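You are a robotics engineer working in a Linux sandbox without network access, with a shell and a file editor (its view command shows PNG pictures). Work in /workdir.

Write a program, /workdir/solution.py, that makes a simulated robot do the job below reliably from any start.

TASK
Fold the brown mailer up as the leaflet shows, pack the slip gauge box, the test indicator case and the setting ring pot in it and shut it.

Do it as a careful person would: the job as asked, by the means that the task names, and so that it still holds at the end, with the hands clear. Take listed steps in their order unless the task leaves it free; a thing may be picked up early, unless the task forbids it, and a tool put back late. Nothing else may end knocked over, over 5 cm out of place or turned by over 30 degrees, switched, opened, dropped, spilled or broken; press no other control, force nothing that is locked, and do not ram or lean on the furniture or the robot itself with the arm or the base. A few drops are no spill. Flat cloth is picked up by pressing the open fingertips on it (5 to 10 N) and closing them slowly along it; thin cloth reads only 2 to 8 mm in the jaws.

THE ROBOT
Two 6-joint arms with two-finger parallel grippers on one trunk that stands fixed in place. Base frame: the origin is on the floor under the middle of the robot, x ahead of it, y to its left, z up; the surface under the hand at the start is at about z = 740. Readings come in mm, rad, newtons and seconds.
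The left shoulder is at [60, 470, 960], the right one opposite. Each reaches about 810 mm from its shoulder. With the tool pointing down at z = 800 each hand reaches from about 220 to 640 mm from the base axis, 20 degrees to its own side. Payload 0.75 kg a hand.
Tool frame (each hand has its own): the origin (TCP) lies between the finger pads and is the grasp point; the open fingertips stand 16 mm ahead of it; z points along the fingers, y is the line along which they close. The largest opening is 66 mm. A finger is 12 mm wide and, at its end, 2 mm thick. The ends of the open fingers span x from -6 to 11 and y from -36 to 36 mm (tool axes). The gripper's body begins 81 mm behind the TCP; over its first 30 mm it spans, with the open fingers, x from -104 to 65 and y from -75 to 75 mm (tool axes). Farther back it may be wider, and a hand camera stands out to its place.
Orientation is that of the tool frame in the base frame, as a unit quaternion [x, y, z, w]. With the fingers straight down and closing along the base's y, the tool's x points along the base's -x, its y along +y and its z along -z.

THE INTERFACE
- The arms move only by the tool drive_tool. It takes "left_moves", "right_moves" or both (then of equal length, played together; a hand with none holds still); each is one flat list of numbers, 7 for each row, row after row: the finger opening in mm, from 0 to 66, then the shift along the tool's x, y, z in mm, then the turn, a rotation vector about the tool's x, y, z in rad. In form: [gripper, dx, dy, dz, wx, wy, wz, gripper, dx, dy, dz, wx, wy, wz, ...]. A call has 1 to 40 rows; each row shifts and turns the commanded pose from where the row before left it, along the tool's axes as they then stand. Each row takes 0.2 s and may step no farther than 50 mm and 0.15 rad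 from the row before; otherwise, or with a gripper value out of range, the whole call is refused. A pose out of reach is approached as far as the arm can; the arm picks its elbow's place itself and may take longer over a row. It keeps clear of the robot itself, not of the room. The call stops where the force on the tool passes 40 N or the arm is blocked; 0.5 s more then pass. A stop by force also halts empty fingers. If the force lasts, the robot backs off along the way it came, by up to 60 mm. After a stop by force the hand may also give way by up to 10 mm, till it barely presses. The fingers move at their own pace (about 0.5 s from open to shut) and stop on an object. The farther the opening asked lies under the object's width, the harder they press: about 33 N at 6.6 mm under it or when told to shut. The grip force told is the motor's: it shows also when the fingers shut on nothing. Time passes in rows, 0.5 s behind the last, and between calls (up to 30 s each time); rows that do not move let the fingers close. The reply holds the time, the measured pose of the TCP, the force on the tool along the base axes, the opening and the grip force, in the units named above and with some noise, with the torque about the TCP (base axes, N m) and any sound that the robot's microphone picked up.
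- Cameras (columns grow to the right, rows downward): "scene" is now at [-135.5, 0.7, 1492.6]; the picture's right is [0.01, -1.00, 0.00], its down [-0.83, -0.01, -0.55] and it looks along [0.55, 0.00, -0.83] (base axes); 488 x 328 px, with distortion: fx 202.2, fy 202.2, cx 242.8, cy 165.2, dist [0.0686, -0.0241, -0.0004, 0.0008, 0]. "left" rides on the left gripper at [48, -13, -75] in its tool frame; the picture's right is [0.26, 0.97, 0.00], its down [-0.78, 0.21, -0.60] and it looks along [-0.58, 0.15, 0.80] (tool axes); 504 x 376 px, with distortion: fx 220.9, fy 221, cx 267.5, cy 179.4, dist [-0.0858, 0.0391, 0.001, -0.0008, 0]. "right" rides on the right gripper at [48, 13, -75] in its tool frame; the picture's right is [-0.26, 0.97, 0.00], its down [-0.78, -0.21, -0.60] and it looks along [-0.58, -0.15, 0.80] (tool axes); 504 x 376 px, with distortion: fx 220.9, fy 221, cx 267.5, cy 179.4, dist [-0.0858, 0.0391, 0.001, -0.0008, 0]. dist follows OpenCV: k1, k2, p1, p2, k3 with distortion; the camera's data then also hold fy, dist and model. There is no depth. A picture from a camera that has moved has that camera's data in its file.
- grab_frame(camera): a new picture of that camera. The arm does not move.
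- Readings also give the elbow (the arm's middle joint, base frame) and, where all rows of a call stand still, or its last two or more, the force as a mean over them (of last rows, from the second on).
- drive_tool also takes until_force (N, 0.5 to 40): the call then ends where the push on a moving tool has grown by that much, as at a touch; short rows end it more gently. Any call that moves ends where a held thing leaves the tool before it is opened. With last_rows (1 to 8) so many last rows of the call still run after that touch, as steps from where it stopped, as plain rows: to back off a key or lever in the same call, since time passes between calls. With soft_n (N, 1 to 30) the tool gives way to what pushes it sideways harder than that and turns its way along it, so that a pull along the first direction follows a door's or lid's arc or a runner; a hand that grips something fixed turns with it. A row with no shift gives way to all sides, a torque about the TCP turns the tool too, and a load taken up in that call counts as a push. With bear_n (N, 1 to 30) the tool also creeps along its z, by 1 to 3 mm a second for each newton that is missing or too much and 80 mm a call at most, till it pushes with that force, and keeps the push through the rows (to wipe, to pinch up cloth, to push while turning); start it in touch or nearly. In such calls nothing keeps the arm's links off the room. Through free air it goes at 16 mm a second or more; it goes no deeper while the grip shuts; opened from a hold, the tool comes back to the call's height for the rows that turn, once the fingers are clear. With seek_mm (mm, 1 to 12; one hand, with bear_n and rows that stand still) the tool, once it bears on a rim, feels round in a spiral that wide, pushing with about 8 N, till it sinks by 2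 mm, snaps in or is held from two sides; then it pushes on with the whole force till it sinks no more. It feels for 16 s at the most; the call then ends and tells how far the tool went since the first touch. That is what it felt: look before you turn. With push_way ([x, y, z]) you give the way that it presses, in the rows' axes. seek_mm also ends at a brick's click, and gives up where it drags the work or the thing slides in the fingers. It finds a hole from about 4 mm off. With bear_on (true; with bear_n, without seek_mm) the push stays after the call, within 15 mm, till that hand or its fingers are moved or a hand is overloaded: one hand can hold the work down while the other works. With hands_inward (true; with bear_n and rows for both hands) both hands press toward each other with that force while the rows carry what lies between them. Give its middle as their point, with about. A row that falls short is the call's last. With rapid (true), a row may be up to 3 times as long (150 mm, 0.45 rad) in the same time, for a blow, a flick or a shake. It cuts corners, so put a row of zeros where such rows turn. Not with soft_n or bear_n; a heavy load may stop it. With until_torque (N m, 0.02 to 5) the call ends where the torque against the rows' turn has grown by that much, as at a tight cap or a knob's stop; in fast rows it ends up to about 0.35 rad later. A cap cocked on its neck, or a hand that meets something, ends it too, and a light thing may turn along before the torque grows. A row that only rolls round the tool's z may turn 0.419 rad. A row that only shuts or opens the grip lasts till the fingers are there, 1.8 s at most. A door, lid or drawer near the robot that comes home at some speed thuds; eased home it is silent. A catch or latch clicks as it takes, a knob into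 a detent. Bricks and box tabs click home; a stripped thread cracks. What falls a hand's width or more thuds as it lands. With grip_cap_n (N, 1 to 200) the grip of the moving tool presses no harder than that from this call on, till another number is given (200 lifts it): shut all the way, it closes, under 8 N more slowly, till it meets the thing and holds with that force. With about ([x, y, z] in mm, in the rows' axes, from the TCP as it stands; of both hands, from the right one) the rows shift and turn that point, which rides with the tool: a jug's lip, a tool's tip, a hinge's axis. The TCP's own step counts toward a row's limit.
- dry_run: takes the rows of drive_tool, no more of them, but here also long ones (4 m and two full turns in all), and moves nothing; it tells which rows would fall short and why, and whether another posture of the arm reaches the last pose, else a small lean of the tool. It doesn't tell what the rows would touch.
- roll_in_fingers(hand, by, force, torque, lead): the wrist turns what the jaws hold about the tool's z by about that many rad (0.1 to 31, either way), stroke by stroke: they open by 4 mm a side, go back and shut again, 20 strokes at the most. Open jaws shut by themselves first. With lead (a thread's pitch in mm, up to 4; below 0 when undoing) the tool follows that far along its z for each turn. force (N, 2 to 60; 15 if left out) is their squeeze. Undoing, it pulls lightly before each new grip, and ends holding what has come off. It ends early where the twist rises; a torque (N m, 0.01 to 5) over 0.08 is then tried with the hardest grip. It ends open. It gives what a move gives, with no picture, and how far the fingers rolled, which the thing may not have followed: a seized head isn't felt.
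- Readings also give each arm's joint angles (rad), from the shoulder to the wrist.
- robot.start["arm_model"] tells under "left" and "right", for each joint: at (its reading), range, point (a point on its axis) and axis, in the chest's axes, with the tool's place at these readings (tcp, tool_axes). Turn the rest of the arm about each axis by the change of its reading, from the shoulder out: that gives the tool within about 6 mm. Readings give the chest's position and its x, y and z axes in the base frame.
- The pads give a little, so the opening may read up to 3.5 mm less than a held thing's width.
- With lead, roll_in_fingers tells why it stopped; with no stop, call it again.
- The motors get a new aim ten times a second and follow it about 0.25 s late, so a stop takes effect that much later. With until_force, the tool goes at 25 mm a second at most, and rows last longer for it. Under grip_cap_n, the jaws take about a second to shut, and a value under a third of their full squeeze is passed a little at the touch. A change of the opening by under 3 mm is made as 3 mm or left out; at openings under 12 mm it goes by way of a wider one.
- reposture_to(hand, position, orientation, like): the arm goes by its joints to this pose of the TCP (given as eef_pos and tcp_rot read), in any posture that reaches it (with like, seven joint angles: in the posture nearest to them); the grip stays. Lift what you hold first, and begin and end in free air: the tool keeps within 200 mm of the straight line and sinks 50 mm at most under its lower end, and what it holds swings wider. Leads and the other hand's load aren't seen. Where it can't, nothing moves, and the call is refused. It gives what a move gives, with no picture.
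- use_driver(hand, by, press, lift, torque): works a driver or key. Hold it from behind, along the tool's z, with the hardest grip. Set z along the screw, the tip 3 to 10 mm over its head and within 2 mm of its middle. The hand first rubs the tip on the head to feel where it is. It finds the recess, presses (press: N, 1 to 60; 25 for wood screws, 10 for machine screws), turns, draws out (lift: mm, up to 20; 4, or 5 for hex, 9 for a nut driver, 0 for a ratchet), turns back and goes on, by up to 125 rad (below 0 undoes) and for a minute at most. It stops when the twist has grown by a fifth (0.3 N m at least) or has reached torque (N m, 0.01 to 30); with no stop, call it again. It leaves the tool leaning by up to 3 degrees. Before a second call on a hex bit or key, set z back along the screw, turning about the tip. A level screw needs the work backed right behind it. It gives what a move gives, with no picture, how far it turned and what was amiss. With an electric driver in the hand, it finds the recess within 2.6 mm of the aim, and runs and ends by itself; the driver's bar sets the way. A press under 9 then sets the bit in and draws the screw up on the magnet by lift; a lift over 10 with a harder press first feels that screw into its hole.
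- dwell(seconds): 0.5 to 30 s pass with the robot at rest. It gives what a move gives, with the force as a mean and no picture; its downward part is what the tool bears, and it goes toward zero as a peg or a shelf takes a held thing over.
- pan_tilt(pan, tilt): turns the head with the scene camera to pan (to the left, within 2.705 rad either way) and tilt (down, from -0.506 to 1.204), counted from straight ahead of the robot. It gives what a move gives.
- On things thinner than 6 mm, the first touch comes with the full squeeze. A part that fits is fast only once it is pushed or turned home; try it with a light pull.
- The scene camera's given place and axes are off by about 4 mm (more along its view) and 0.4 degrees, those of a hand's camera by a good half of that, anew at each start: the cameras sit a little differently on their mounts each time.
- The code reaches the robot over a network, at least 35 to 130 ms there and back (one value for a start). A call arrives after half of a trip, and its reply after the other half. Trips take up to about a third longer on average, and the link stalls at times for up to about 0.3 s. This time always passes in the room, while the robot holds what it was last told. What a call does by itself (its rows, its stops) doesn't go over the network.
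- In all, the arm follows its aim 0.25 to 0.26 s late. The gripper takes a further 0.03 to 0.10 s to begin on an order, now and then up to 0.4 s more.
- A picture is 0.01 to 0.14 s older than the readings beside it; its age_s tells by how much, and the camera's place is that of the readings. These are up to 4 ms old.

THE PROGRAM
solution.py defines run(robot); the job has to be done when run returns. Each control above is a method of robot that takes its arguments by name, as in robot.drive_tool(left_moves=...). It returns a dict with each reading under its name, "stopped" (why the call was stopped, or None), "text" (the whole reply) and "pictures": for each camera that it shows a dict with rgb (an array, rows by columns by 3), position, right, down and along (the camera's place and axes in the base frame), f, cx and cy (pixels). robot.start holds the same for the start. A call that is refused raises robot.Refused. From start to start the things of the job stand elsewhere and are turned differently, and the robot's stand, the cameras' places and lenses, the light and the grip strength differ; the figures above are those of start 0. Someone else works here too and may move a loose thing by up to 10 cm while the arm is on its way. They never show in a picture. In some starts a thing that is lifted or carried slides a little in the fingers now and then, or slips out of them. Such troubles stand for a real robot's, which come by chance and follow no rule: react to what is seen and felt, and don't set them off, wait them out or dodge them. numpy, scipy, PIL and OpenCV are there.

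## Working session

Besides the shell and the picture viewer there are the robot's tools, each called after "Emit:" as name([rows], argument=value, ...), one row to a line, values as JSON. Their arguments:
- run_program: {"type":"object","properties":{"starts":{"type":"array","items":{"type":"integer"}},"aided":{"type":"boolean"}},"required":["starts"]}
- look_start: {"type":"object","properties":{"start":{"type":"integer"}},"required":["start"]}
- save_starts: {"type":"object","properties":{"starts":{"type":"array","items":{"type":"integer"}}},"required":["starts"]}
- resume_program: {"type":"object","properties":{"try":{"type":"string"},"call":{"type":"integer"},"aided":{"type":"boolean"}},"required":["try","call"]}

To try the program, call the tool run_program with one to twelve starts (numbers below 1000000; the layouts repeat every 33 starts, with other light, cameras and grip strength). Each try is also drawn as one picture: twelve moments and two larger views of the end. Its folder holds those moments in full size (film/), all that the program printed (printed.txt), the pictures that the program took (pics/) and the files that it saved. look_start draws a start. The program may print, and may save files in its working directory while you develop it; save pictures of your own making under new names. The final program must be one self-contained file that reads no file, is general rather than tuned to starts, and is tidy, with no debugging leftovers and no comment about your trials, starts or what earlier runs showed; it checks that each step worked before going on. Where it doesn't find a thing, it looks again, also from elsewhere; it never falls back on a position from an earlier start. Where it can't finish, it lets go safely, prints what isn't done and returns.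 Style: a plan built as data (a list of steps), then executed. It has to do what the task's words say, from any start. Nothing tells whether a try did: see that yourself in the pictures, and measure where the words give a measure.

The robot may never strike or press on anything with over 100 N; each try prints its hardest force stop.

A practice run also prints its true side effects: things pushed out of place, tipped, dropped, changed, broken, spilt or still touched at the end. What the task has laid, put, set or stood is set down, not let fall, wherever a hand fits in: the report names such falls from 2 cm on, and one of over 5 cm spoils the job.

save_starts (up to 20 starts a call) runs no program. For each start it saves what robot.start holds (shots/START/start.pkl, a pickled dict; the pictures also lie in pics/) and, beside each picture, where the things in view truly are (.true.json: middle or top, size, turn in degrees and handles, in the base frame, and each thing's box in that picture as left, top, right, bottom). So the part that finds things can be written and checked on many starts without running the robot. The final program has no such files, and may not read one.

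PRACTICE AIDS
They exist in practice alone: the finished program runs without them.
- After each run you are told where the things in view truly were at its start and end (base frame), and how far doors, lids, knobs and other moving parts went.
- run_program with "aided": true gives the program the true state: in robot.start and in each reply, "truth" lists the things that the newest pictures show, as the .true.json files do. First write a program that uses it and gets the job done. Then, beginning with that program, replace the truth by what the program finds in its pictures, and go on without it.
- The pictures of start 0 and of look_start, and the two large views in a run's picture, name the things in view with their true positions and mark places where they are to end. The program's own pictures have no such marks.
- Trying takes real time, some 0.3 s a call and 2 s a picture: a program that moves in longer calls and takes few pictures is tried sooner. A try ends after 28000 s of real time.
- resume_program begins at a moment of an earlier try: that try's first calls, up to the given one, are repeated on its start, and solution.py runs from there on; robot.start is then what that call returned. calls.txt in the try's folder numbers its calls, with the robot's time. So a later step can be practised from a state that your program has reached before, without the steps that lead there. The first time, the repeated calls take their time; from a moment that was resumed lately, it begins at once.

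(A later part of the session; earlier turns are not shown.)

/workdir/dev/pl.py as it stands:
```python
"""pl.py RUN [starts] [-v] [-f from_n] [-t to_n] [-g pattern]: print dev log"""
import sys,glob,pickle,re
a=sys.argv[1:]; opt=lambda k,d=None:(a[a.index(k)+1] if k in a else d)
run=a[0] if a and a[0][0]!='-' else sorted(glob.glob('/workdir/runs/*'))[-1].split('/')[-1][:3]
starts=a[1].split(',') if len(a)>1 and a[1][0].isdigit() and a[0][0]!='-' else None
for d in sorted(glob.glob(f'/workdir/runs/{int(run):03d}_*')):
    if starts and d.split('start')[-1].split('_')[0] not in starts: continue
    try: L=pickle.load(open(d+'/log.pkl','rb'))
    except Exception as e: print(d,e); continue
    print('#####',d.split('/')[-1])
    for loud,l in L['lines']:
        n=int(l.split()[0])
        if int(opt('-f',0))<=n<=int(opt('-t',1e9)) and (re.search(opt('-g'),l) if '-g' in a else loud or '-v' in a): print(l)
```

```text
truly, parts that move: brown mailer left inner wall turns from 90 (shut) to 0 (open) degrees: 0 at the start, 0 to 110.5 on the way, 99.3 at the end; brown mailer left wall top turns from 90 (shut) to 0 (open) degrees: 0 at the start, -0.3 to 98.7 on the way, 79.8 at the end; brown mailer left front ear turns from 90 (shut) to 0 (open) degrees: -0 at the start, -0 to 156.4 on the way, 89.5 at the end; brown mailer front wall turns from 90 (shut) to 0 (open) degrees: 0 at the start, 0 to 91.2 on the way, 89.2 at the end; brown mailer left outer wall turns from 90 (shut) to 0 (open) degrees: -0 at the start, -0 to 90.5 on the way, 89.6 at the end; brown mailer back wall turns from 90 (shut) to 0 (open) degrees: -0 at the start, -0 to 161.3 on the way, 91.3 at the end; brown mailer right front ear turns from 90 (shut) to 0 (open) degrees: -0 at the start, -0 to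 156.4 on the way, 89.5 at the end; brown mailer right outer wall turns from 90 (shut) to 0 (open) degrees: -0 at the start, -0.1 to 90.5 on the way, 89.6 at the end

start 103: the program ran to its end; ended at 1071 s after 591 calls; force stops 0; side effects: none; picture: runs/084_start103/film.png
truly, at the start (base frame, mm): brown mailer middle [387.0, -242.0, 741.0], turned -88.0 degrees; slip gauge box middle [567.0, 33.0, 754.0], turned -89.0 degrees; brown mailer inside top [391.0, -242.0, 743.0], turned -88.0 degrees; test indicator case middle [487.0, 37.0, 754.0], turned -98.0 degrees; setting ring pot middle [410.0, 42.0, 754.0], turned -93.0 degrees; brown mailer front wall middle [304.0, -245.0, 741.0], turned to 0.0 degrees (shut 90.0, open 0.0); brown mailer right outer wall middle [391.0, -367.0, 741.0], turned to -0.0 degrees (shut 90.0, open 0.0); brown mailer right front ear middle [310.0, -365.0, 741.0], turned to -0.0 degrees (shut 90.0, open 0.0); brown mailer left inner wall middle [381.0, -58.0, 741.0], turned to 0.0 degrees (shut 90.0, open 0.0); brown mailer right wall top middle [393.0, -397.0, 741.0], turned to 0.0 degrees (shut 90.0, open 0.0); brown mailer left wall top middle [382.0, -88.0, 741.0], turned to 0.0 degrees (shut 90.0, open 0.0); brown mailer back wall middle [470.0, -239.0, 741.0], turned to -0.0 degrees (shut 90.0, open 0.0); brown mailer right back ear middle [473.0, -359.0, 741.0], turned to 0.0 degrees (shut 90.0, open 0.0); brown mailer right inner wall middle [394.0, -426.0, 741.0], turned to 0.0 degrees (shut 90.0, open 0.0); outgoing tray middle [487.0, 37.0, 747.0], turned -93.0 degrees; brown mailer left outer wall middle [383.0, -117.0, 741.0], turned to -0.0 degrees (shut 90.0, open 0.0)
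truly, at the end (base frame, mm): brown mailer left wall top middle [383.0, -87.0, 795.0], turned to 80.4 degrees (shut 90.0, open 0.0); brown mailer right wall top middle [387.0, -277.0, 795.0], turned to 80.1 degrees (shut 90.0, open 0.0); brown mailer left lid wing middle [383.0, -94.0, 773.0], turned to 88.8 degrees (shut 90.0, open 0.0); brown mailer left outer wall middle [383.0, -83.0, 768.0], turned to 89.6 degrees (shut 90.0, open 0.0); brown mailer left inner wall middle [383.0, -90.0, 770.0], turned to 98.8 degrees (shut 90.0, open 0.0); brown mailer right lid wing middle [387.0, -269.0, 773.0], turned to 88.8 degrees (shut 90.0, open 0.0); brown mailer right inner wall middle [387.0, -273.0, 770.0], turned to 99.0 degrees (shut 90.0, open 0.0); brown mailer right outer wall middle [387.0, -280.0, 768.0], turned to 89.6 degrees (shut 90.0, open 0.0); brown mailer lid middle [386.0, -182.0, 792.0], turned to 91.5 degrees (shut 90.0, open 0.0); brown mailer front wall middle [328.0, -183.0, 768.0], turned to 89.4 degrees (shut 90.0, open 0.0); brown mailer tuck flap middle [331.0, -183.0, 767.0], turned to 88.0 degrees (shut 90.0, open 0.0); brown mailer back wall middle [441.0, -181.0, 768.0], turned to 90.9 degrees (shut 90.0, open 0.0); outgoing tray middle [490.0, 41.0, 747.0], turned -93.0 degrees; red banana plug middle [552.0, 195.0, 746.0], turned -90.0 degrees; red banana plug middle [552.0, 235.0, 746.0], turned -90.0 degrees; black banana plug middle [552.0, -575.0, 746.0], turned -90.0 degrees
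truly, parts that move: brown mailer front wall turns from 90 (shut) to 0 (open) degrees: 0 at the start, 0 to 91 on the way, 89.4 at the end; brown mailer right outer wall turns from 90 (shut) to 0 (open) degrees: -0 at the start, -0.1 to 90.5 on the way, 89.6 at the end; brown mailer right front ear turns from 90 (shut) to 0 (open) degrees: -0 at the start, -0 to 154 on the way, 89.5 at the end; brown mailer left inner wall turns from 90 (shut) to 0 (open) degrees: 0 at the start, 0 to 109.6 on the way, 98.8 at the end; brown mailer right wall top turns from 90 (shut) to 0 (open) degrees: 0 at the start, -0.6 to 98.8 on the way, 80.1 at the end; brown mailer left wall top turns from 90 (shut) to 0 (open) degrees: 0 at the start, -0.3 to 99 on the way, 80.4 at the end; brown mailer back wall turns from 90 (shut) to 0 (open) degrees: -0 at the start, -0 to 161.3 on the way, 90.9 at the end; brown mailer right back ear turns from 90 (shut) to 0 (open) degrees: 0 at the start, -42.1 to 152.4 on the way, 89.5 at the end

start 104: the program ran to its end; ended at 1087 s after 638 calls; force stops 0; side effects: none; picture: runs/084_start104/film.png
truly, at the start (base frame, mm): brown mailer middle [403.0, -304.0, 741.0], turned -82.0 degrees; slip gauge box middle [395.0, 57.0, 754.0], turned 97.0 degrees; brown mailer inside top [407.0, -303.0, 743.0], turned -82.0 degrees; test indicator case middle [475.0, 61.0, 754.0], turned 88.0 degrees; setting ring pot middle [553.0, 65.0, 754.0], turned 93.0 degrees; brown mailer back wall middle [485.0, -293.0, 741.0], turned to -0.0 degrees (shut 90.0, open 0.0); brown mailer front wall middle [321.0, -315.0, 741.0], turned to 0.0 degrees (shut 90.0, open 0.0); brown mailer right outer wall middle [420.0, -428.0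, 741.0], turned to -0.0 degrees (shut 90.0, open 0.0); brown mailer right back ear middle [500.0, -411.0, 741.0], turned to 0.0 degrees (shut 90.0, open 0.0); brown mailer right wall top middle [424.0, -457.0, 741.0], turned to 0.0 degrees (shut 90.0, open 0.0); brown mailer right front ear middle [338.0, -434.0, 741.0], turned to -0.0 degrees (shut 90.0, open 0.0); brown mailer left outer wall middle [386.0, -180.0, 741.0], turned to -0.0 degrees (shut 90.0, open 0.0); brown mailer lid middle [566.0, -281.0, 741.0], turned to -0.0 degrees (shut 90.0, open 0.0); brown mailer left back ear middle [468.0, -174.0, 741.0], turned to 0.0 degrees (shut 90.0, open 0.0); brown mailer left front ear middle [306.0, -197.0, 741.0], turned to -0.0 degrees (shut 90.0, open 0.0); brown mailer right inner wall middle [428.0, -486.0, 741.0], turned to 0.0 degrees (shut 90.0, open 0.0)
truly, at the end (base frame, mm): brown mailer left wall top middle [377.0, -58.0, 795.0], turned to 80.0 degrees (shut 90.0, open 0.0); brown mailer right wall top middle [377.0, -249.0, 795.0], turned to 80.2 degrees (shut 90.0, open 0.0); brown mailer left lid wing middle [377.0, -66.0, 773.0], turned to 88.8 degrees (shut 90.0, open 0.0); brown mailer left outer wall middle [377.0, -55.0, 768.0], turned to 89.6 degrees (shut 90.0, open 0.0); brown mailer left inner wall middle [377.0, -62.0, 770.0], turned to 99.1 degrees (shut 90.0, open 0.0); brown mailer right lid wing middle [377.0, -241.0, 773.0], turned to 88.8 degrees (shut 90.0, open 0.0); brown mailer right inner wall middle [377.0, -245.0, 770.0], turned to 98.9 degrees (shut 90.0, open 0.0); brown mailer right outer wall middle [377.0, -252.0, 768.0], turned to 89.5 degrees (shut 90.0, open 0.0); brown mailer lid middle [378.0, -154.0, 792.0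], turned to 91.5 degrees (shut 90.0, open 0.0); brown mailer front wall middle [320.0, -153.0, 768.0], turned to 89.4 degrees (shut 90.0, open 0.0); brown mailer tuck flap middle [323.0, -153.0, 767.0], turned to 88.0 degrees (shut 90.0, open 0.0); brown mailer back wall middle [433.0, -154.0, 768.0], turned to 90.9 degrees (shut 90.0, open 0.0); outgoing tray middle [472.0, 66.0, 747.0], turned 92.0 degrees; red banana plug middle [552.0, 195.0, 746.0], turned -90.0 degrees; red banana plug middle [552.0, 235.0, 746.0], turned -90.0 degrees; yellow banana plug middle [552.0, 280.0, 746.0], turned -90.0 degrees
truly, parts that move: brown mailer back wall turns from 90 (shut) to 0 (open) degrees: -0 at the start, -0 to 161.3 on the way, 90.9 at the end; brown mailer front wall turns from 90 (shut) to 0 (open) degrees: 0 at the start, 0 to 91.5 on the way, 89.4 at the end; brown mailer right outer wall turns from 90 (shut) to 0 (open) degrees: -0 at the start, -0 to 90.5 on the way, 89.5 at the end; brown mailer right back ear turns from 90 (shut) to 0 (open) degrees: 0 at the start, -42.1 to 150.5 on the way, 89.5 at the end; brown mailer right wall top turns from 90 (shut) to 0 (open) degrees: 0 at the start, 0 to 98.9 on the way, 80.2 at the end; brown mailer right front ear turns from 90 (shut) to 0 (open) degrees: -0 at the start, -0 to 156.5 on the way, 89.5 at the end; brown mailer left outer wall turns from 90 (shut) to 0 (open) degrees: -0 at the start, -0 to 90.5 on the way, 89.6 at the end; brown mailer lid turns from 90 (shut) to 0 (open) degrees: -0 at the start, -0.6 to 91.5 on the way, 91.5 at the end

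start 105: the program ran to its end; ended at 1100 s after 630 calls; force stops 0; side effects: none; picture: runs/084_start105/film.png
truly, at the start (base frame, mm): brown mailer middle [312.0, -312.0, 741.0], turned -107.0 degrees; slip gauge box middle [437.0, 12.0, 754.0], turned -91.0 degrees; brown mailer inside top [316.0, -313.0, 743.0], turned -107.0 degrees; test indicator case middle [358.0, 19.0, 754.0], turned -100.0 degrees; setting ring pot middle [280.0, 26.0, 754.0], turned -95.0 degrees; outgoing tray middle [358.0, 19.0, 747.0], turned -95.0 degrees; brown mailer back wall middle [392.0, -336.0, 741.0], turned to -0.0 degrees (shut 90.0, open 0.0); brown mailer right back ear middle [356.0, -450.0, 741.0], turned to 0.0 degrees (shut 90.0, open 0.0); brown mailer left inner wall middle [365.0, -136.0, 741.0], turned to 0.0 degrees (shut 90.0, open 0.0); brown mailer right outer wall middle [276.0, -432.0, 741.0], turned to -0.0 degrees (shut 90.0, open 0.0); red banana plug middle [452.0, 145.0, 746.0], turned -90.0 degrees; brown mailer right wall top middle [267.0, -460.0, 741.0], turned to 0.0 degrees (shut 90.0, open 0.0); brown mailer right lid wing middle [440.0, -461.0, 741.0], turned to 0.0 degrees (shut 90.0, open 0.0); brown mailer lid middle [469.0, -359.0, 741.0], turned to -0.0 degrees (shut 90.0, open 0.0); brown mailer left wall top middle [356.0, -164.0, 741.0], turned to 0.0 degrees (shut 90.0, open 0.0); brown mailer right inner wall middle [259.0, -488.0, 741.0], turned to 0.0 degrees (shut 90.0, open 0.0)
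truly, at the end (base frame, mm): brown mailer left wall top middle [386.0, -109.0, 795.0], turned to 81.1 degrees (shut 90.0, open 0.0); brown mailer right wall top middle [387.0, -299.0, 795.0], turned to 79.2 degrees (shut 90.0, open 0.0); brown mailer left lid wing middle [386.0, -117.0, 773.0], turned to 88.8 degrees (shut 90.0, open 0.0); brown mailer left outer wall middle [386.0, -106.0, 768.0], turned to 89.5 degrees (shut 90.0, open 0.0); brown mailer left inner wall middle [386.0, -113.0, 770.0], turned to 98.1 degrees (shut 90.0, open 0.0); brown mailer right lid wing middle [387.0, -292.0, 773.0], turned to 88.8 degrees (shut 90.0, open 0.0); brown mailer right inner wall middle [387.0, -296.0, 770.0], turned to 99.9 degrees (shut 90.0, open 0.0); brown mailer right outer wall middle [387.0, -303.0, 768.0], turned to 89.6 degrees (shut 90.0, open 0.0); brown mailer lid middle [387.0, -204.0, 792.0], turned to 91.3 degrees (shut 90.0, open 0.0); brown mailer front wall middle [330.0, -205.0, 768.0], turned to 89.4 degrees (shut 90.0, open 0.0); brown mailer tuck flap middle [333.0, -205.0, 767.0], turned to 88.2 degrees (shut 90.0, open 0.0); outgoing tray middle [359.0, 19.0, 747.0], turned -95.0 degrees; brown mailer back wall middle [443.0, -204.0, 768.0], turned to 91.0 degrees (shut 90.0, open 0.0); red banana plug middle [452.0, 145.0, 746.0], turned -91.0 degrees; red banana plug middle [452.0, 185.0, 746.0], turned -90.0 degrees; yellow banana plug middle [452.0, 230.0, 746.0], turned -90.0 degrees
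truly, parts that move: brown mailer back wall turns from 90 (shut) to 0 (open) degrees: -0 at the start, -0 to 161.5 on the way, 91 at the end; brown mailer right back ear turns from 90 (shut) to 0 (open) degrees: 0 at the start, -42.7 to 154.9 on the way, 89.5 at the end; brown mailer left inner wall turns from 90 (shut) to 0 (open) degrees: 0 at the start, 0 to 109.2 on the way, 98.1 at the end; brown mailer right outer wall turns from 90 (shut) to 0 (open) degrees: -0 at the start, -0 to 90.5 on the way, 89.6 at the end; brown mailer right wall top turns from 90 (shut) to 0 (open) degrees: 0 at the start, 0 to 97.7 on the way, 79.2 at the end; brown mailer right lid wing turns from 90 (shut) to 0 (open) degrees: 0 at the start, -1.4 to 118.7 on the way, 88.8 at the end; brown mailer lid turns from 90 (shut) to 0 (open) degrees: -0 at the start, -0 to 91.4 on the way, 91.3 at the end; brown mailer left wall top turns from 90 (shut) to 0 (open) degrees: 0 at the start, -0.3 to 98.9 on the way, 81.1 at the end

start 106: the program ran to its end; ended at 948 s after 537 calls; force stops 0; side effects: parcel tray was pushed out of place; picture: runs/084_start106/film.png
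truly, at the start (base frame, mm): brown mailer middle [361.0, -150.0, 741.0], turned -81.0 degrees; slip gauge box middle [567.0, 130.0, 754.0], turned -91.0 degrees; brown mailer inside top [365.0, -149.0, 743.0], turned -81.0 degrees; test indicator case middle [487.0, 136.0, 754.0], turned -100.0 degrees; setting ring pot middle [410.0, 143.0, 754.0], turned -95.0 degrees; brown mailer back wall middle [443.0, -137.0, 741.0], turned to -0.0 degrees (shut 90.0, open 0.0); outgoing tray middle [487.0, 136.0, 747.0], turned -95.0 degrees; brown mailer right outer wall middle [379.0, -273.0, 741.0], turned to -0.0 degrees (shut 90.0, open 0.0); brown mailer front wall middle [279.0, -162.0, 741.0], turned to 0.0 degrees (shut 90.0, open 0.0); brown mailer right back ear middle [459.0, -256.0, 741.0], turned to 0.0 degrees (shut 90.0, open 0.0); brown mailer right wall top middle [384.0, -303.0, 741.0], turned to 0.0 degrees (shut 90.0, open 0.0); brown mailer right front ear middle [298.0, -280.0, 741.0], turned to -0.0 degrees (shut 90.0, open 0.0); brown mailer left inner wall middle [333.0, 32.0, 741.0], turned to 0.0 degrees (shut 90.0, open 0.0); brown mailer right inner wall middle [388.0, -332.0, 741.0], turned to 0.0 degrees (shut 90.0, open 0.0); brown mailer lid middle [523.0, -125.0, 741.0], turned to -0.0 degrees (shut 90.0, open 0.0); brown mailer left outer wall middle [342.0, -26.0, 741.0], turned to -0.0 degrees (shut 90.0, open 0.0)
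truly, at the end (base frame, mm): brown mailer middle [412.0, 128.0, 741.0], turned -104.0 degrees; slip gauge box middle [403.0, 71.0, 753.0], turned 171.0 degrees; brown mailer inside top [416.0, 127.0, 743.0], turned -104.0 degrees; test indicator case middle [421.0, 181.0, 753.0], turned 170.0 degrees; setting ring pot middle [402.0, 127.0, 753.0], turned 139.0 degrees; brown mailer tuck flap middle [431.0, 123.0, 916.0], turned to 43.9 degrees (shut 90.0, open 0.0); brown mailer lid middle [459.0, 116.0, 849.0], turned to 11.4 degrees (shut 90.0, open 0.0); brown mailer right lid wing middle [419.0, 27.0, 847.0], turned to 63.3 degrees (shut 90.0, open 0.0); brown mailer left lid wing middle [468.0, 216.0, 847.0], turned to 49.9 degrees (shut 90.0, open 0.0); brown mailer right wall top middle [390.0, 35.0, 795.0], turned to 80.0 degrees (shut 90.0, open 0.0); brown mailer back wall middle [468.0, 114.0, 768.0], turned to 88.9 degrees (shut 90.0, open 0.0); brown mailer left wall top middle [435.0, 220.0, 794.0], turned to 94.5 degrees (shut 90.0, open 0.0); brown mailer right inner wall middle [391.0, 39.0, 770.0], turned to 99.1 degrees (shut 90.0, open 0.0); brown mailer right outer wall middle [389.0, 32.0, 768.0], turned to 89.5 degrees (shut 90.0, open 0.0); brown mailer front wall middle [357.0, 141.0, 768.0], turned to 89.6 degrees (shut 90.0, open 0.0); brown mailer right front ear middle [359.0, 43.0, 767.0], turned to 89.5 degrees (shut 90.0, open 0.0)
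truly, parts that move: brown mailer back wall turns from 90 (shut) to 0 (open) degrees: -0 at the start, -0 to 161.2 on the way, 88.9 at the end; brown mailer right outer wall turns from 90 (shut) to 0 (open) degrees: -0 at the start, -0 to 90.5 on the way, 89.5 at the end; brown mailer front wall turns from 90 (shut) to 0 (open) degrees: 0 at the start, 0 to 91.1 on the way, 89.6 at the end; brown mailer right back ear turns from 90 (shut) to 0 (open) degrees: 0 at the start, -75.1 to 147.2 on the way, 89.5 at the end; brown mailer right wall top turns from 90 (shut) to 0 (open) degrees: 0 at the start, 0 to 98.4 on the way, 80 at the end; brown mailer right front ear turns from 90 (shut) to 0 (open) degrees: -0 at the start, -0 to 152.5 on the way, 89.5 at the end; brown mailer left inner wall turns from 90 (shut) to 0 (open) degrees: 0 at the start, 0 to 110 on the way, 84.7 at the end; brown mailer right inner wall turns from 90 (shut) to 0 (open) degrees: 0 at the start, 0 to 110.4 on the way, 99.1 at the end

start 107: the program ran to its end; ended at 999 s after 577 calls; force stops 0; side effects: none; picture: runs/084_start107/film.png
truly, at the start (base frame, mm): brown mailer middle [432.0, -245.0, 741.0], turned -132.0 degrees; slip gauge box middle [372.0, 101.0, 754.0], turned 177.0 degrees; brown mailer inside top [435.0, -247.0, 743.0], turned -132.0 degrees; test indicator case middle [382.0, 180.0, 754.0], turned 168.0 degrees; setting ring pot middle [392.0, 257.0, 754.0], turned 173.0 degrees; outgoing tray middle [382.0, 180.0, 747.0], turned 173.0 degrees; brown mailer front wall middle [370.0, -189.0, 741.0], turned to 0.0 degrees (shut 90.0, open 0.0); brown mailer right front ear middle [291.0, -279.0, 741.0], turned to -0.0 degrees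 (shut 90.0, open 0.0); brown mailer left front ear middle [451.0, -101.0, 741.0], turned to -0.0 degrees (shut 90.0, open 0.0); brown mailer right outer wall middle [349.0, -338.0, 741.0], turned to -0.0 degrees (shut 90.0, open 0.0); brown mailer right wall top middle [329.0, -360.0, 741.0], turned to 0.0 degrees (shut 90.0, open 0.0); brown mailer left outer wall middle [515.0, -151.0, 741.0], turned to -0.0 degrees (shut 90.0, open 0.0); brown mailer right inner wall middle [309.0, -382.0, 741.0], turned to 0.0 degrees (shut 90.0, open 0.0); red banana plug middle [552.0, 245.0, 746.0], turned -90.0 degrees; brown mailer left wall top middle [535.0, -129.0, 741.0], turned to 0.0 degrees (shut 90.0, open 0.0); brown mailer back wall middle [494.0, -300.0, 741.0], turned to -0.0 degrees (shut 90.0, open 0.0)
truly, at the end (base frame, mm): brown mailer left wall top middle [387.0, -5.0, 795.0], turned to 80.2 degrees (shut 90.0, open 0.0); brown mailer right wall top middle [390.0, -195.0, 795.0], turned to 80.1 degrees (shut 90.0, open 0.0); brown mailer left lid wing middle [387.0, -13.0, 773.0], turned to 88.8 degrees (shut 90.0, open 0.0); brown mailer left outer wall middle [387.0, -2.0, 768.0], turned to 89.6 degrees (shut 90.0, open 0.0); brown mailer left inner wall middle [387.0, -9.0, 770.0], turned to 99.0 degrees (shut 90.0, open 0.0); brown mailer right lid wing middle [390.0, -188.0, 773.0], turned to 88.8 degrees (shut 90.0, open 0.0); brown mailer right inner wall middle [390.0, -192.0, 770.0], turned to 99.0 degrees (shut 90.0, open 0.0); brown mailer right outer wall middle [390.0, -199.0, 768.0], turned to 89.6 degrees (shut 90.0, open 0.0); brown mailer lid middle [389.0, -100.0, 792.0], turned to 91.5 degrees (shut 90.0, open 0.0); brown mailer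 front wall middle [331.0, -101.0, 768.0], turned to 89.4 degrees (shut 90.0, open 0.0); brown mailer tuck flap middle [334.0, -101.0, 767.0], turned to 88.0 degrees (shut 90.0, open 0.0); brown mailer back wall middle [444.0, -99.0, 768.0], turned to 90.9 degrees (shut 90.0, open 0.0); outgoing tray middle [381.0, 190.0, 747.0], turned 171.0 degrees; red banana plug middle [552.0, 245.0, 746.0], turned -90.0 degrees; red banana plug middle [552.0, 285.0, 746.0], turned -90.0 degrees; yellow banana plug middle [552.0, 330.0, 746.0], turned -90.0 degrees
truly, parts that move: brown mailer front wall turns from 90 (shut) to 0 (open) degrees: 0 at the start, 0 to 91.4 on the way, 89.4 at the end; brown mailer right front ear turns from 90 (shut) to 0 (open) degrees: -0 at the start, -0 to 153.3 on the way, 89.5 at the end; brown mailer left front ear turns from 90 (shut) to 0 (open) degrees: -0 at the start, -0 to 157.1 on the way, 89.5 at the end; brown mailer right outer wall turns from 90 (shut) to 0 (open) degrees: -0 at the start, -0 to 90.5 on the way, 89.6 at the end; brown mailer right wall top turns from 90 (shut) to 0 (open) degrees: 0 at the start, 0 to 98.7 on the way, 80.1 at the end; brown mailer left outer wall turns from 90 (shut) to 0 (open) degrees: -0 at the start, -0 to 90.5 on the way, 89.6 at the end; brown mailer right inner wall turns from 90 (shut) to 0 (open) degrees: 0 at the start, 0 to 109.9 on the way, 99 at the end; brown mailer left wall top turns from 90 (shut) to 0 (open) degrees: 0 at the start, -0.3 to 98.5 on the way, 80.2 at the end

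start 108: the program ran to its end; ended at 967 s after 564 calls; force stops 0; side effects: none; picture: runs/084_start108/film.png
truly, at the start (base frame, mm): brown mailer middle [352.0, -125.0, 741.0], turned -106.0 degrees; slip gauge box middle [554.0, 211.0, 754.0], turned -91.0 degrees; brown mailer inside top [356.0, -126.0, 743.0], turned -106.0 degrees; test indicator case middle [474.0, 218.0, 754.0], turned -100.0 degrees; setting ring pot middle [396.0, 224.0, 754.0], turned -95.0 degrees; brown mailer front wall middle [272.0, -103.0, 741.0], turned to 0.0 degrees (shut 90.0, open 0.0); brown mailer left outer wall middle [386.0, -5.0, 741.0], turned to -0.0 degrees (shut 90.0, open 0.0); brown mailer back wall middle [432.0, -148.0, 741.0], turned to -0.0 degrees (shut 90.0, open 0.0); brown mailer left front ear middle [306.0, 12.0, 741.0], turned to -0.0 degrees (shut 90.0, open 0.0); brown mailer left wall top middle [394.0, 24.0, 741.0], turned to 0.0 degrees (shut 90.0, open 0.0); brown mailer left back ear middle [463.0, -33.0, 741.0], turned to 0.0 degrees (shut 90.0, open 0.0); brown mailer right outer wall middle [318.0, -246.0, 741.0], turned to -0.0 degrees (shut 90.0, open 0.0); brown mailer right front ear middle [240.0, -218.0, 741.0], turned to -0.0 degrees (shut 90.0, open 0.0); brown mailer left inner wall middle [403.0, 52.0, 741.0], turned to 0.0 degrees (shut 90.0, open 0.0); brown mailer right back ear middle [398.0, -263.0, 741.0], turned to 0.0 degrees (shut 90.0, open 0.0); brown mailer right wall top middle [309.0, -274.0, 741.0], turned to 0.0 degrees (shut 90.0, open 0.0)
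truly, at the end (base frame, mm): brown mailer left wall top middle [390.0, 80.0, 795.0], turned to 79.8 degrees (shut 90.0, open 0.0); brown mailer right wall top middle [387.0, -110.0, 795.0], turned to 79.8 degrees (shut 90.0, open 0.0); brown mailer left lid wing middle [390.0, 72.0, 773.0], turned to 88.8 degrees (shut 90.0, open 0.0); brown mailer right lid wing middle [387.0, -102.0, 773.0], turned to 88.8 degrees (shut 90.0, open 0.0); brown mailer left inner wall middle [390.0, 76.0, 770.0], turned to 99.3 degrees (shut 90.0, open 0.0); brown mailer left outer wall middle [390.0, 84.0, 768.0], turned to 89.6 degrees (shut 90.0, open 0.0); brown mailer right inner wall middle [387.0, -106.0, 770.0], turned to 99.3 degrees (shut 90.0, open 0.0); brown mailer right outer wall middle [387.0, -113.0, 768.0], turned to 89.6 degrees (shut 90.0, open 0.0); brown mailer lid middle [389.0, -15.0, 792.0], turned to 91.5 degrees (shut 90.0, open 0.0); brown mailer front wall middle [332.0, -14.0, 768.0], turned to 89.3 degrees (shut 90.0, open 0.0); brown mailer tuck flap middle [335.0, -14.0, 767.0], turned to 88.0 degrees (shut 90.0, open 0.0); brown mailer back wall middle [445.0, -16.0, 768.0], turned to 90.9 degrees (shut 90.0, open 0.0); outgoing tray middle [478.0, 218.0, 747.0], turned -95.0 degrees; red banana plug middle [552.0, 345.0, 746.0], turned -90.0 degrees; red banana plug middle [552.0, 385.0, 746.0], turned -90.0 degrees; black banana plug middle [552.0, -425.0, 746.0], turned -90.0 degrees
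truly, parts that move: brown mailer front wall turns from 90 (shut) to 0 (open) degrees: 0 at the start, 0 to 91 on the way, 89.3 at the end; brown mailer left outer wall turns from 90 (shut) to 0 (open) degrees: -0 at the start, -0 to 90.5 on the way, 89.6 at the end; brown mailer back wall turns from 90 (shut) to 0 (open) degrees: -0 at the start, -0 to 160.6 on the way, 90.9 at the end; brown mailer left front ear turns from 90 (shut) to 0 (open) degrees: -0 at the start, -0 to 156.3 on the way, 89.5 at the end; brown mailer left wall top turns from 90 (shut) to 0 (open) degrees: 0 at the start, -0.3 to 99.2 on the way, 79.8 at the end; brown mailer left back ear turns from 90 (shut) to 0 (open) degrees: 0 at the start, -73.2 to 151.6 on the way, 89.5 at the end; brown mailer right outer wall turns from 90 (shut) to 0 (open) degrees: -0 at the start, -0.2 to 90.5 on the way, 89.6 at the end; brown mailer right front ear turns from 90 (shut) to 0 (open) degrees: -0 at the start, -0 to 156.4 on the way, 89.5 at the end

start 109: the program ran to its end; ended at 1028 s after 584 calls; force stops 0; side effects: none; picture: runs/084_start109/film.png
truly, at the start (base frame, mm): brown mailer middle [396.0, -139.0, 741.0], turned -88.0 degrees; slip gauge box middle [403.0, 172.0, 754.0], turned 96.0 degrees; brown mailer inside top [400.0, -139.0, 743.0], turned -88.0 degrees; test indicator case middle [483.0, 175.0, 754.0], turned 87.0 degrees; setting ring pot middle [561.0, 178.0, 754.0], turned 92.0 degrees; outgoing tray middle [483.0, 175.0, 747.0], turned 92.0 degrees; brown mailer left inner wall middle [391.0, 45.0, 741.0], turned to 0.0 degrees (shut 90.0, open 0.0); brown mailer front wall middle [313.0, -141.0, 741.0], turned to 0.0 degrees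 (shut 90.0, open 0.0); brown mailer left wall top middle [392.0, 16.0, 741.0], turned to 0.0 degrees (shut 90.0, open 0.0); brown mailer right front ear middle [318.0, -261.0, 741.0], turned to -0.0 degrees (shut 90.0, open 0.0); brown mailer left front ear middle [311.0, -22.0, 741.0], turned to -0.0 degrees (shut 90.0, open 0.0); brown mailer left outer wall middle [393.0, -14.0, 741.0], turned to -0.0 degrees (shut 90.0, open 0.0); brown mailer right outer wall middle [399.0, -264.0, 741.0], turned to -0.0 degrees (shut 90.0, open 0.0); brown mailer back wall middle [479.0, -137.0, 741.0], turned to -0.0 degrees (shut 90.0, open 0.0); brown mailer right wall top middle [400.0, -294.0, 741.0], turned to 0.0 degrees (shut 90.0, open 0.0); brown mailer left back ear middle [475.0, -17.0, 741.0], turned to 0.0 degrees (shut 90.0, open 0.0)
truly, at the end (base frame, mm): brown mailer left wall top middle [387.0, 51.0, 795.0], turned to 80.0 degrees (shut 90.0, open 0.0); brown mailer right wall top middle [387.0, -139.0, 795.0], turned to 77.7 degrees (shut 90.0, open 0.0); brown mailer left lid wing middle [388.0, 43.0, 773.0], turned to 88.8 degrees (shut 90.0, open 0.0); brown mailer left outer wall middle [387.0, 54.0, 768.0], turned to 89.6 degrees (shut 90.0, open 0.0); brown mailer left inner wall middle [387.0, 47.0, 770.0], turned to 99.1 degrees (shut 90.0, open 0.0); brown mailer right lid wing middle [387.0, -132.0, 773.0], turned to 88.8 degrees (shut 90.0, open 0.0); brown mailer right inner wall middle [387.0, -136.0, 770.0], turned to 101.3 degrees (shut 90.0, open 0.0); brown mailer right outer wall middle [387.0, -143.0, 768.0], turned to 89.6 degrees (shut 90.0, open 0.0); brown mailer lid middle [388.0, -44.0, 792.0], turned to 91.5 degrees (shut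 90.0, open 0.0); brown mailer front wall middle [330.0, -44.0, 768.0], turned to 89.4 degrees (shut 90.0, open 0.0); brown mailer tuck flap middle [334.0, -44.0, 767.0], turned to 88.0 degrees (shut 90.0, open 0.0); brown mailer back wall middle [443.0, -44.0, 768.0], turned to 90.9 degrees (shut 90.0, open 0.0); outgoing tray middle [483.0, 173.0, 747.0], turned 91.0 degrees; red banana plug middle [602.0, 295.0, 746.0], turned -90.0 degrees; red banana plug middle [602.0, 335.0, 746.0], turned -90.0 degrees; yellow banana plug middle [602.0, 380.0, 746.0], turned -90.0 degrees
truly, parts that move: brown mailer left inner wall turns from 90 (shut) to 0 (open) degrees: 0 at the start, 0 to 110.2 on the way, 99.1 at the end; brown mailer front wall turns from 90 (shut) to 0 (open) degrees: 0 at the start, 0 to 91.9 on the way, 89.4 at the end; brown mailer left wall top turns from 90 (shut) to 0 (open) degrees: 0 at the start, -0.3 to 98.6 on the way, 80 at the end; brown mailer right front ear turns from 90 (shut) to 0 (open) degrees: -0 at the start, -0 to 152.2 on the way, 89.5 at the end; brown mailer left front ear turns from 90 (shut) to 0 (open) degrees: -0 at the start, -0 to 155.6 on the way, 89.5 at the end; brown mailer left outer wall turns from 90 (shut) to 0 (open) degrees: -0 at the start, -0.1 to 90.5 on the way, 89.6 at the end; brown mailer right outer wall turns from 90 (shut) to 0 (open) degrees: -0 at the start, -0 to 90.5 on the way, 89.6 at the end; brown mailer back wall turns from 90 (shut) to 0 (open) degrees: -0 at the start, -0 to 161.5 on the way, 90.9 at the end

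start 110: the program ran to its end; ended at 999 s after 582 calls; force stops 0; side effects: none; picture: runs/084_start110/film.png
truly, at the start (base frame, mm): brown mailer middle [460.0, -291.0, 741.0], turned -176.0 degrees; slip gauge box middle [500.0, 44.0, 754.0], turned -84.0 degrees; brown mailer inside top [460.0, -295.0, 743.0], turned -176.0 degrees; test indicator case middle [420.0, 42.0, 754.0], turned -93.0 degrees; setting ring pot middle [342.0, 40.0, 754.0], turned -88.0 degrees; outgoing tray middle [420.0, 42.0, 747.0], turned -88.0 degrees; brown mailer right outer wall middle [335.0, -299.0, 741.0], turned to -0.0 degrees (shut 90.0, open 0.0); brown mailer back wall middle [465.0, -374.0, 741.0], turned to -0.0 degrees (shut 90.0, open 0.0); brown mailer right back ear middle [345.0, -380.0, 741.0], turned to 0.0 degrees (shut 90.0, open 0.0); brown mailer right wall top middle [305.0, -301.0, 741.0], turned to 0.0 degrees (shut 90.0, open 0.0); brown mailer front wall middle [454.0, -209.0, 741.0], turned to 0.0 degrees (shut 90.0, open 0.0); brown mailer right front ear middle [335.0, -217.0, 741.0], turned to -0.0 degrees (shut 90.0, open 0.0); brown mailer right inner wall middle [276.0, -303.0, 741.0], turned to 0.0 degrees (shut 90.0, open 0.0); brown mailer right lid wing middle [364.0, -463.0, 741.0], turned to 0.0 degrees (shut 90.0, open 0.0); brown mailer lid middle [470.0, -456.0, 741.0], turned to -0.0 degrees (shut 90.0, open 0.0); brown mailer left outer wall middle [584.0, -284.0, 741.0], turned to -0.0 degrees (shut 90.0, open 0.0)
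truly, at the end (base frame, mm): brown mailer left wall top middle [380.0, -75.0, 795.0], turned to 79.7 degrees (shut 90.0, open 0.0); brown mailer right wall top middle [382.0, -265.0, 795.0], turned to 79.9 degrees (shut 90.0, open 0.0); brown mailer left lid wing middle [380.0, -83.0, 773.0], turned to 88.8 degrees (shut 90.0, open 0.0); brown mailer right lid wing middle [382.0, -257.0, 773.0], turned to 88.8 degrees (shut 90.0, open 0.0); brown mailer left outer wall middle [380.0, -72.0, 768.0], turned to 89.6 degrees (shut 90.0, open 0.0); brown mailer left inner wall middle [380.0, -79.0, 770.0], turned to 99.4 degrees (shut 90.0, open 0.0); brown mailer right inner wall middle [382.0, -261.0, 770.0], turned to 99.2 degrees (shut 90.0, open 0.0); brown mailer right outer wall middle [382.0, -269.0, 768.0], turned to 89.6 degrees (shut 90.0, open 0.0); brown mailer lid middle [382.0, -170.0, 792.0], turned to 91.5 degrees (shut 90.0, open 0.0); brown mailer front wall middle [324.0, -171.0, 768.0], turned to 89.4 degrees (shut 90.0, open 0.0); brown mailer tuck flap middle [327.0, -171.0, 767.0], turned to 88.0 degrees (shut 90.0, open 0.0); outgoing tray middle [410.0, 50.0, 747.0], turned -90.0 degrees; brown mailer back wall middle [437.0, -169.0, 768.0], turned to 90.9 degrees (shut 90.0, open 0.0); red banana plug middle [552.0, 145.0, 746.0], turned -90.0 degrees; red banana plug middle [552.0, 185.0, 746.0], turned -90.0 degrees; yellow banana plug middle [552.0, 230.0, 746.0], turned -90.0 degrees
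truly, parts that move: brown mailer right outer wall turns from 90 (shut) to 0 (open) degrees: -0 at the start, -0.1 to 90.5 on the way, 89.6 at the end; brown mailer back wall turns from 90 (shut) to 0 (open) degrees: -0 at the start, -0 to 161 on the way, 90.9 at the end; brown mailer right back ear turns from 90 (shut) to 0 (open) degrees: 0 at the start, -41.3 to 153.1 on the way, 89.5 at the end; brown mailer right wall top turns from 90 (shut) to 0 (open) degrees: 0 at the start, -0.5 to 98.8 on the way, 79.9 at the end; brown mailer front wall turns from 90 (shut) to 0 (open) degrees: 0 at the start, 0 to 91.2 on the way, 89.4 at the end; brown mailer right front ear turns from 90 (shut) to 0 (open) degrees: -0 at the start, -0 to 152.3 on the way, 89.5 at the end; brown mailer right inner wall turns from 90 (shut) to 0 (open) degrees: 0 at the start, 0 to 110.5 on the way, 99.2 at the end; brown mailer right lid wing turns from 90 (shut) to 0 (open) degrees: 0 at the start, -0.6 to 116 on the way, 88.8 at the end
```

```bash
cd /workdir; python3 dev/pl.py 084 -g '!!|Trace' | cut -c1-220; tail -5 runs/084_start106/printed.txt | cut -c1-400
```

```text
##### 084_start100
412 !! pack the slip gauge box: stopped in row 15 (left hand): the held thing left the tool
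433 !! pack the slip gauge box: the slip gauge box is not where it was
644 !! The mailer is folded, packed and shut.
##### 084_start101
586 !! The mailer is folded, packed and shut.
##### 084_start102
571 !! The mailer is folded, packed and shut.
##### 084_start103
591 !! The mailer is folded, packed and shut.
##### 084_start104
638 !! The mailer is folded, packed and shut.
##### 084_start105
630 !! The mailer is folded, packed and shut.
##### 084_start106
537 !! Stopped (the mailer cannot be made out). Not done: fold the wings in and lower the lid; shut the lid; clear the tray's place; slide the tray back
##### 084_start107
577 !! The mailer is folded, packed and shut.
##### 084_start108
564 !! The mailer is folded, packed and shut.
##### 084_start109
584 !! The mailer is folded, packed and shut.
##### 084_start110
582 !! The mailer is folded, packed and shut.
```

View /workdir/runs/084_start106/film.png

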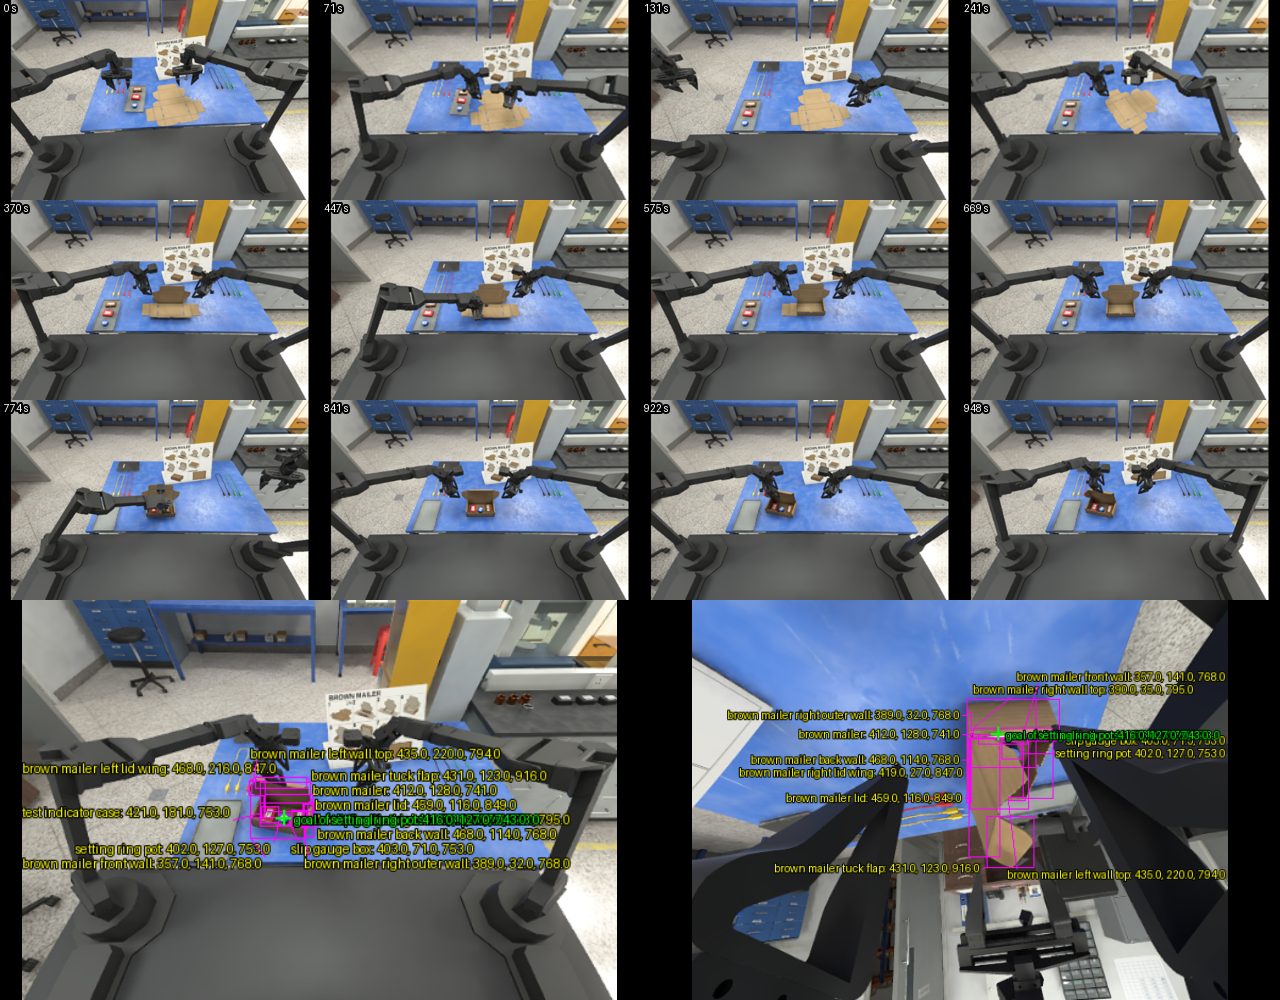

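```bash
cd /workdir; python3 dev/pl.py 084 106 -v -f 440 | cut -c1-260
```

```text
##### 084_start106
441 look [396.  -14.1 -89.6] err [-0.9  0.4 -0. ] [92. 89. 82.]  | err 
441 == pack the setting ring pot  t=748
445 found sett [285.7 359.7   0. ] 0.74 None None
445 grasp (30, 0) 10
448 found sett [285.7 359.7   0. ] 0.77 None None
448 grasp (30, 0) 10
452  grip l -376,-109,14 e-1,-1,0 F-0,-2,6 g40.3 box0,0,-0 tNone 
454 glance [3.7 0.2 0.3] [94.] 289 true [0. 0. 0.]
456  down l 2,-3,13 e-0,-0,2 F-3,-1,0 g40.3 box0,0,-0 tNone 
460 found sett [388.4 -15.4   0. ] 0.53 None None
466 look [396.1 -14.3 -89.7] err [ 0.1 -0.2 -0. ] [94. 85. 81.]  | err 
466 == crease the tuck flap  t=790
468 glance [3.3 0.4 0.2] [94.] 415 true [0. 0. 0.]
471  hold l -74,57,114 e1,0,-1 F1,1,11 g1.9 box0,0,-0 tNone 
475  p92 r 5,41,163 e-0,-2,0 F-1,1,0 g2.2 box0,0,-0 tNone 
488 look [398.6 -12.7 -89.7] err [ 2.5  1.6 -0. ] [94. 90. 82.]  | err 
488 == fold the wings in and lower the lid  t=841
493 glance [ 1.9 -0.2  0.2] [96.] 465 true [0. 0. 0.]
495  pinch l -98,56,112 e1,0,-1 F-2,-3,1 g1.9 box0,0,-0 tNone 
496  L10 l -98,49,112 e1,-1,-1 F-3,-4,7 g1.9 box0,0,-0 tNone 
498  p108 l -83,46,111 e-0,-0,-1 F-2,-1,-0 g1.9 box0,0,-0 tNone 
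501  p108 r 82,45,113 e-1,-1,0 F3,-1,2 g1.9 box0,0,-0 tNone 
504  off l -133,45,111 e0,1,-0 F-1,-3,2 g24.0 box0,0,-0 tNone 
505  w112 l -75,38,124 e2,3,2 F1,3,-1 g40.6 box0,0,-0 tNone 
506  L46 l -74,4,107 e2,5,11 F-0,2,12 g40.3 box0,0,-0 tNone 
509  lower r 19,1,127 e3,5,2 F-1,3,5 g0.0 box0,0,-0 tNone 
512  lower r 19,-5,99 e3,-2,-6 F-1,1,2 g0.0 box0,0,-0 tNone 
513  lower r 19,-6,75 e3,-2,-7 F0,1,1 g0.0 box0,0,-0 tNone 
514  pushed r 20,-6,74 e4,-2,-8 F1,-0,2 g0.0 box0,0,-0 tNone 
523 look [ 455.5  112.3 -103.7] err [ 56.9 125.  -14. ] [73. 55. 27.]  | err 
529 look [ 458.4  112.9 -103.8] err [ 59.8 125.6 -14.2] [67. 46. 53.]  | err 
535 look [443.9 118.  -95.8] err [ 45.3 130.7  -6.1] [67. 10. 22.]  | err 
537 !! Stopped (the mailer cannot be made out). Not done: fold the wings in and lower the lid; shut the lid; clear the tray's place; slide the tray back
537 real 1299 s, cpu 42 s, pics 131
```

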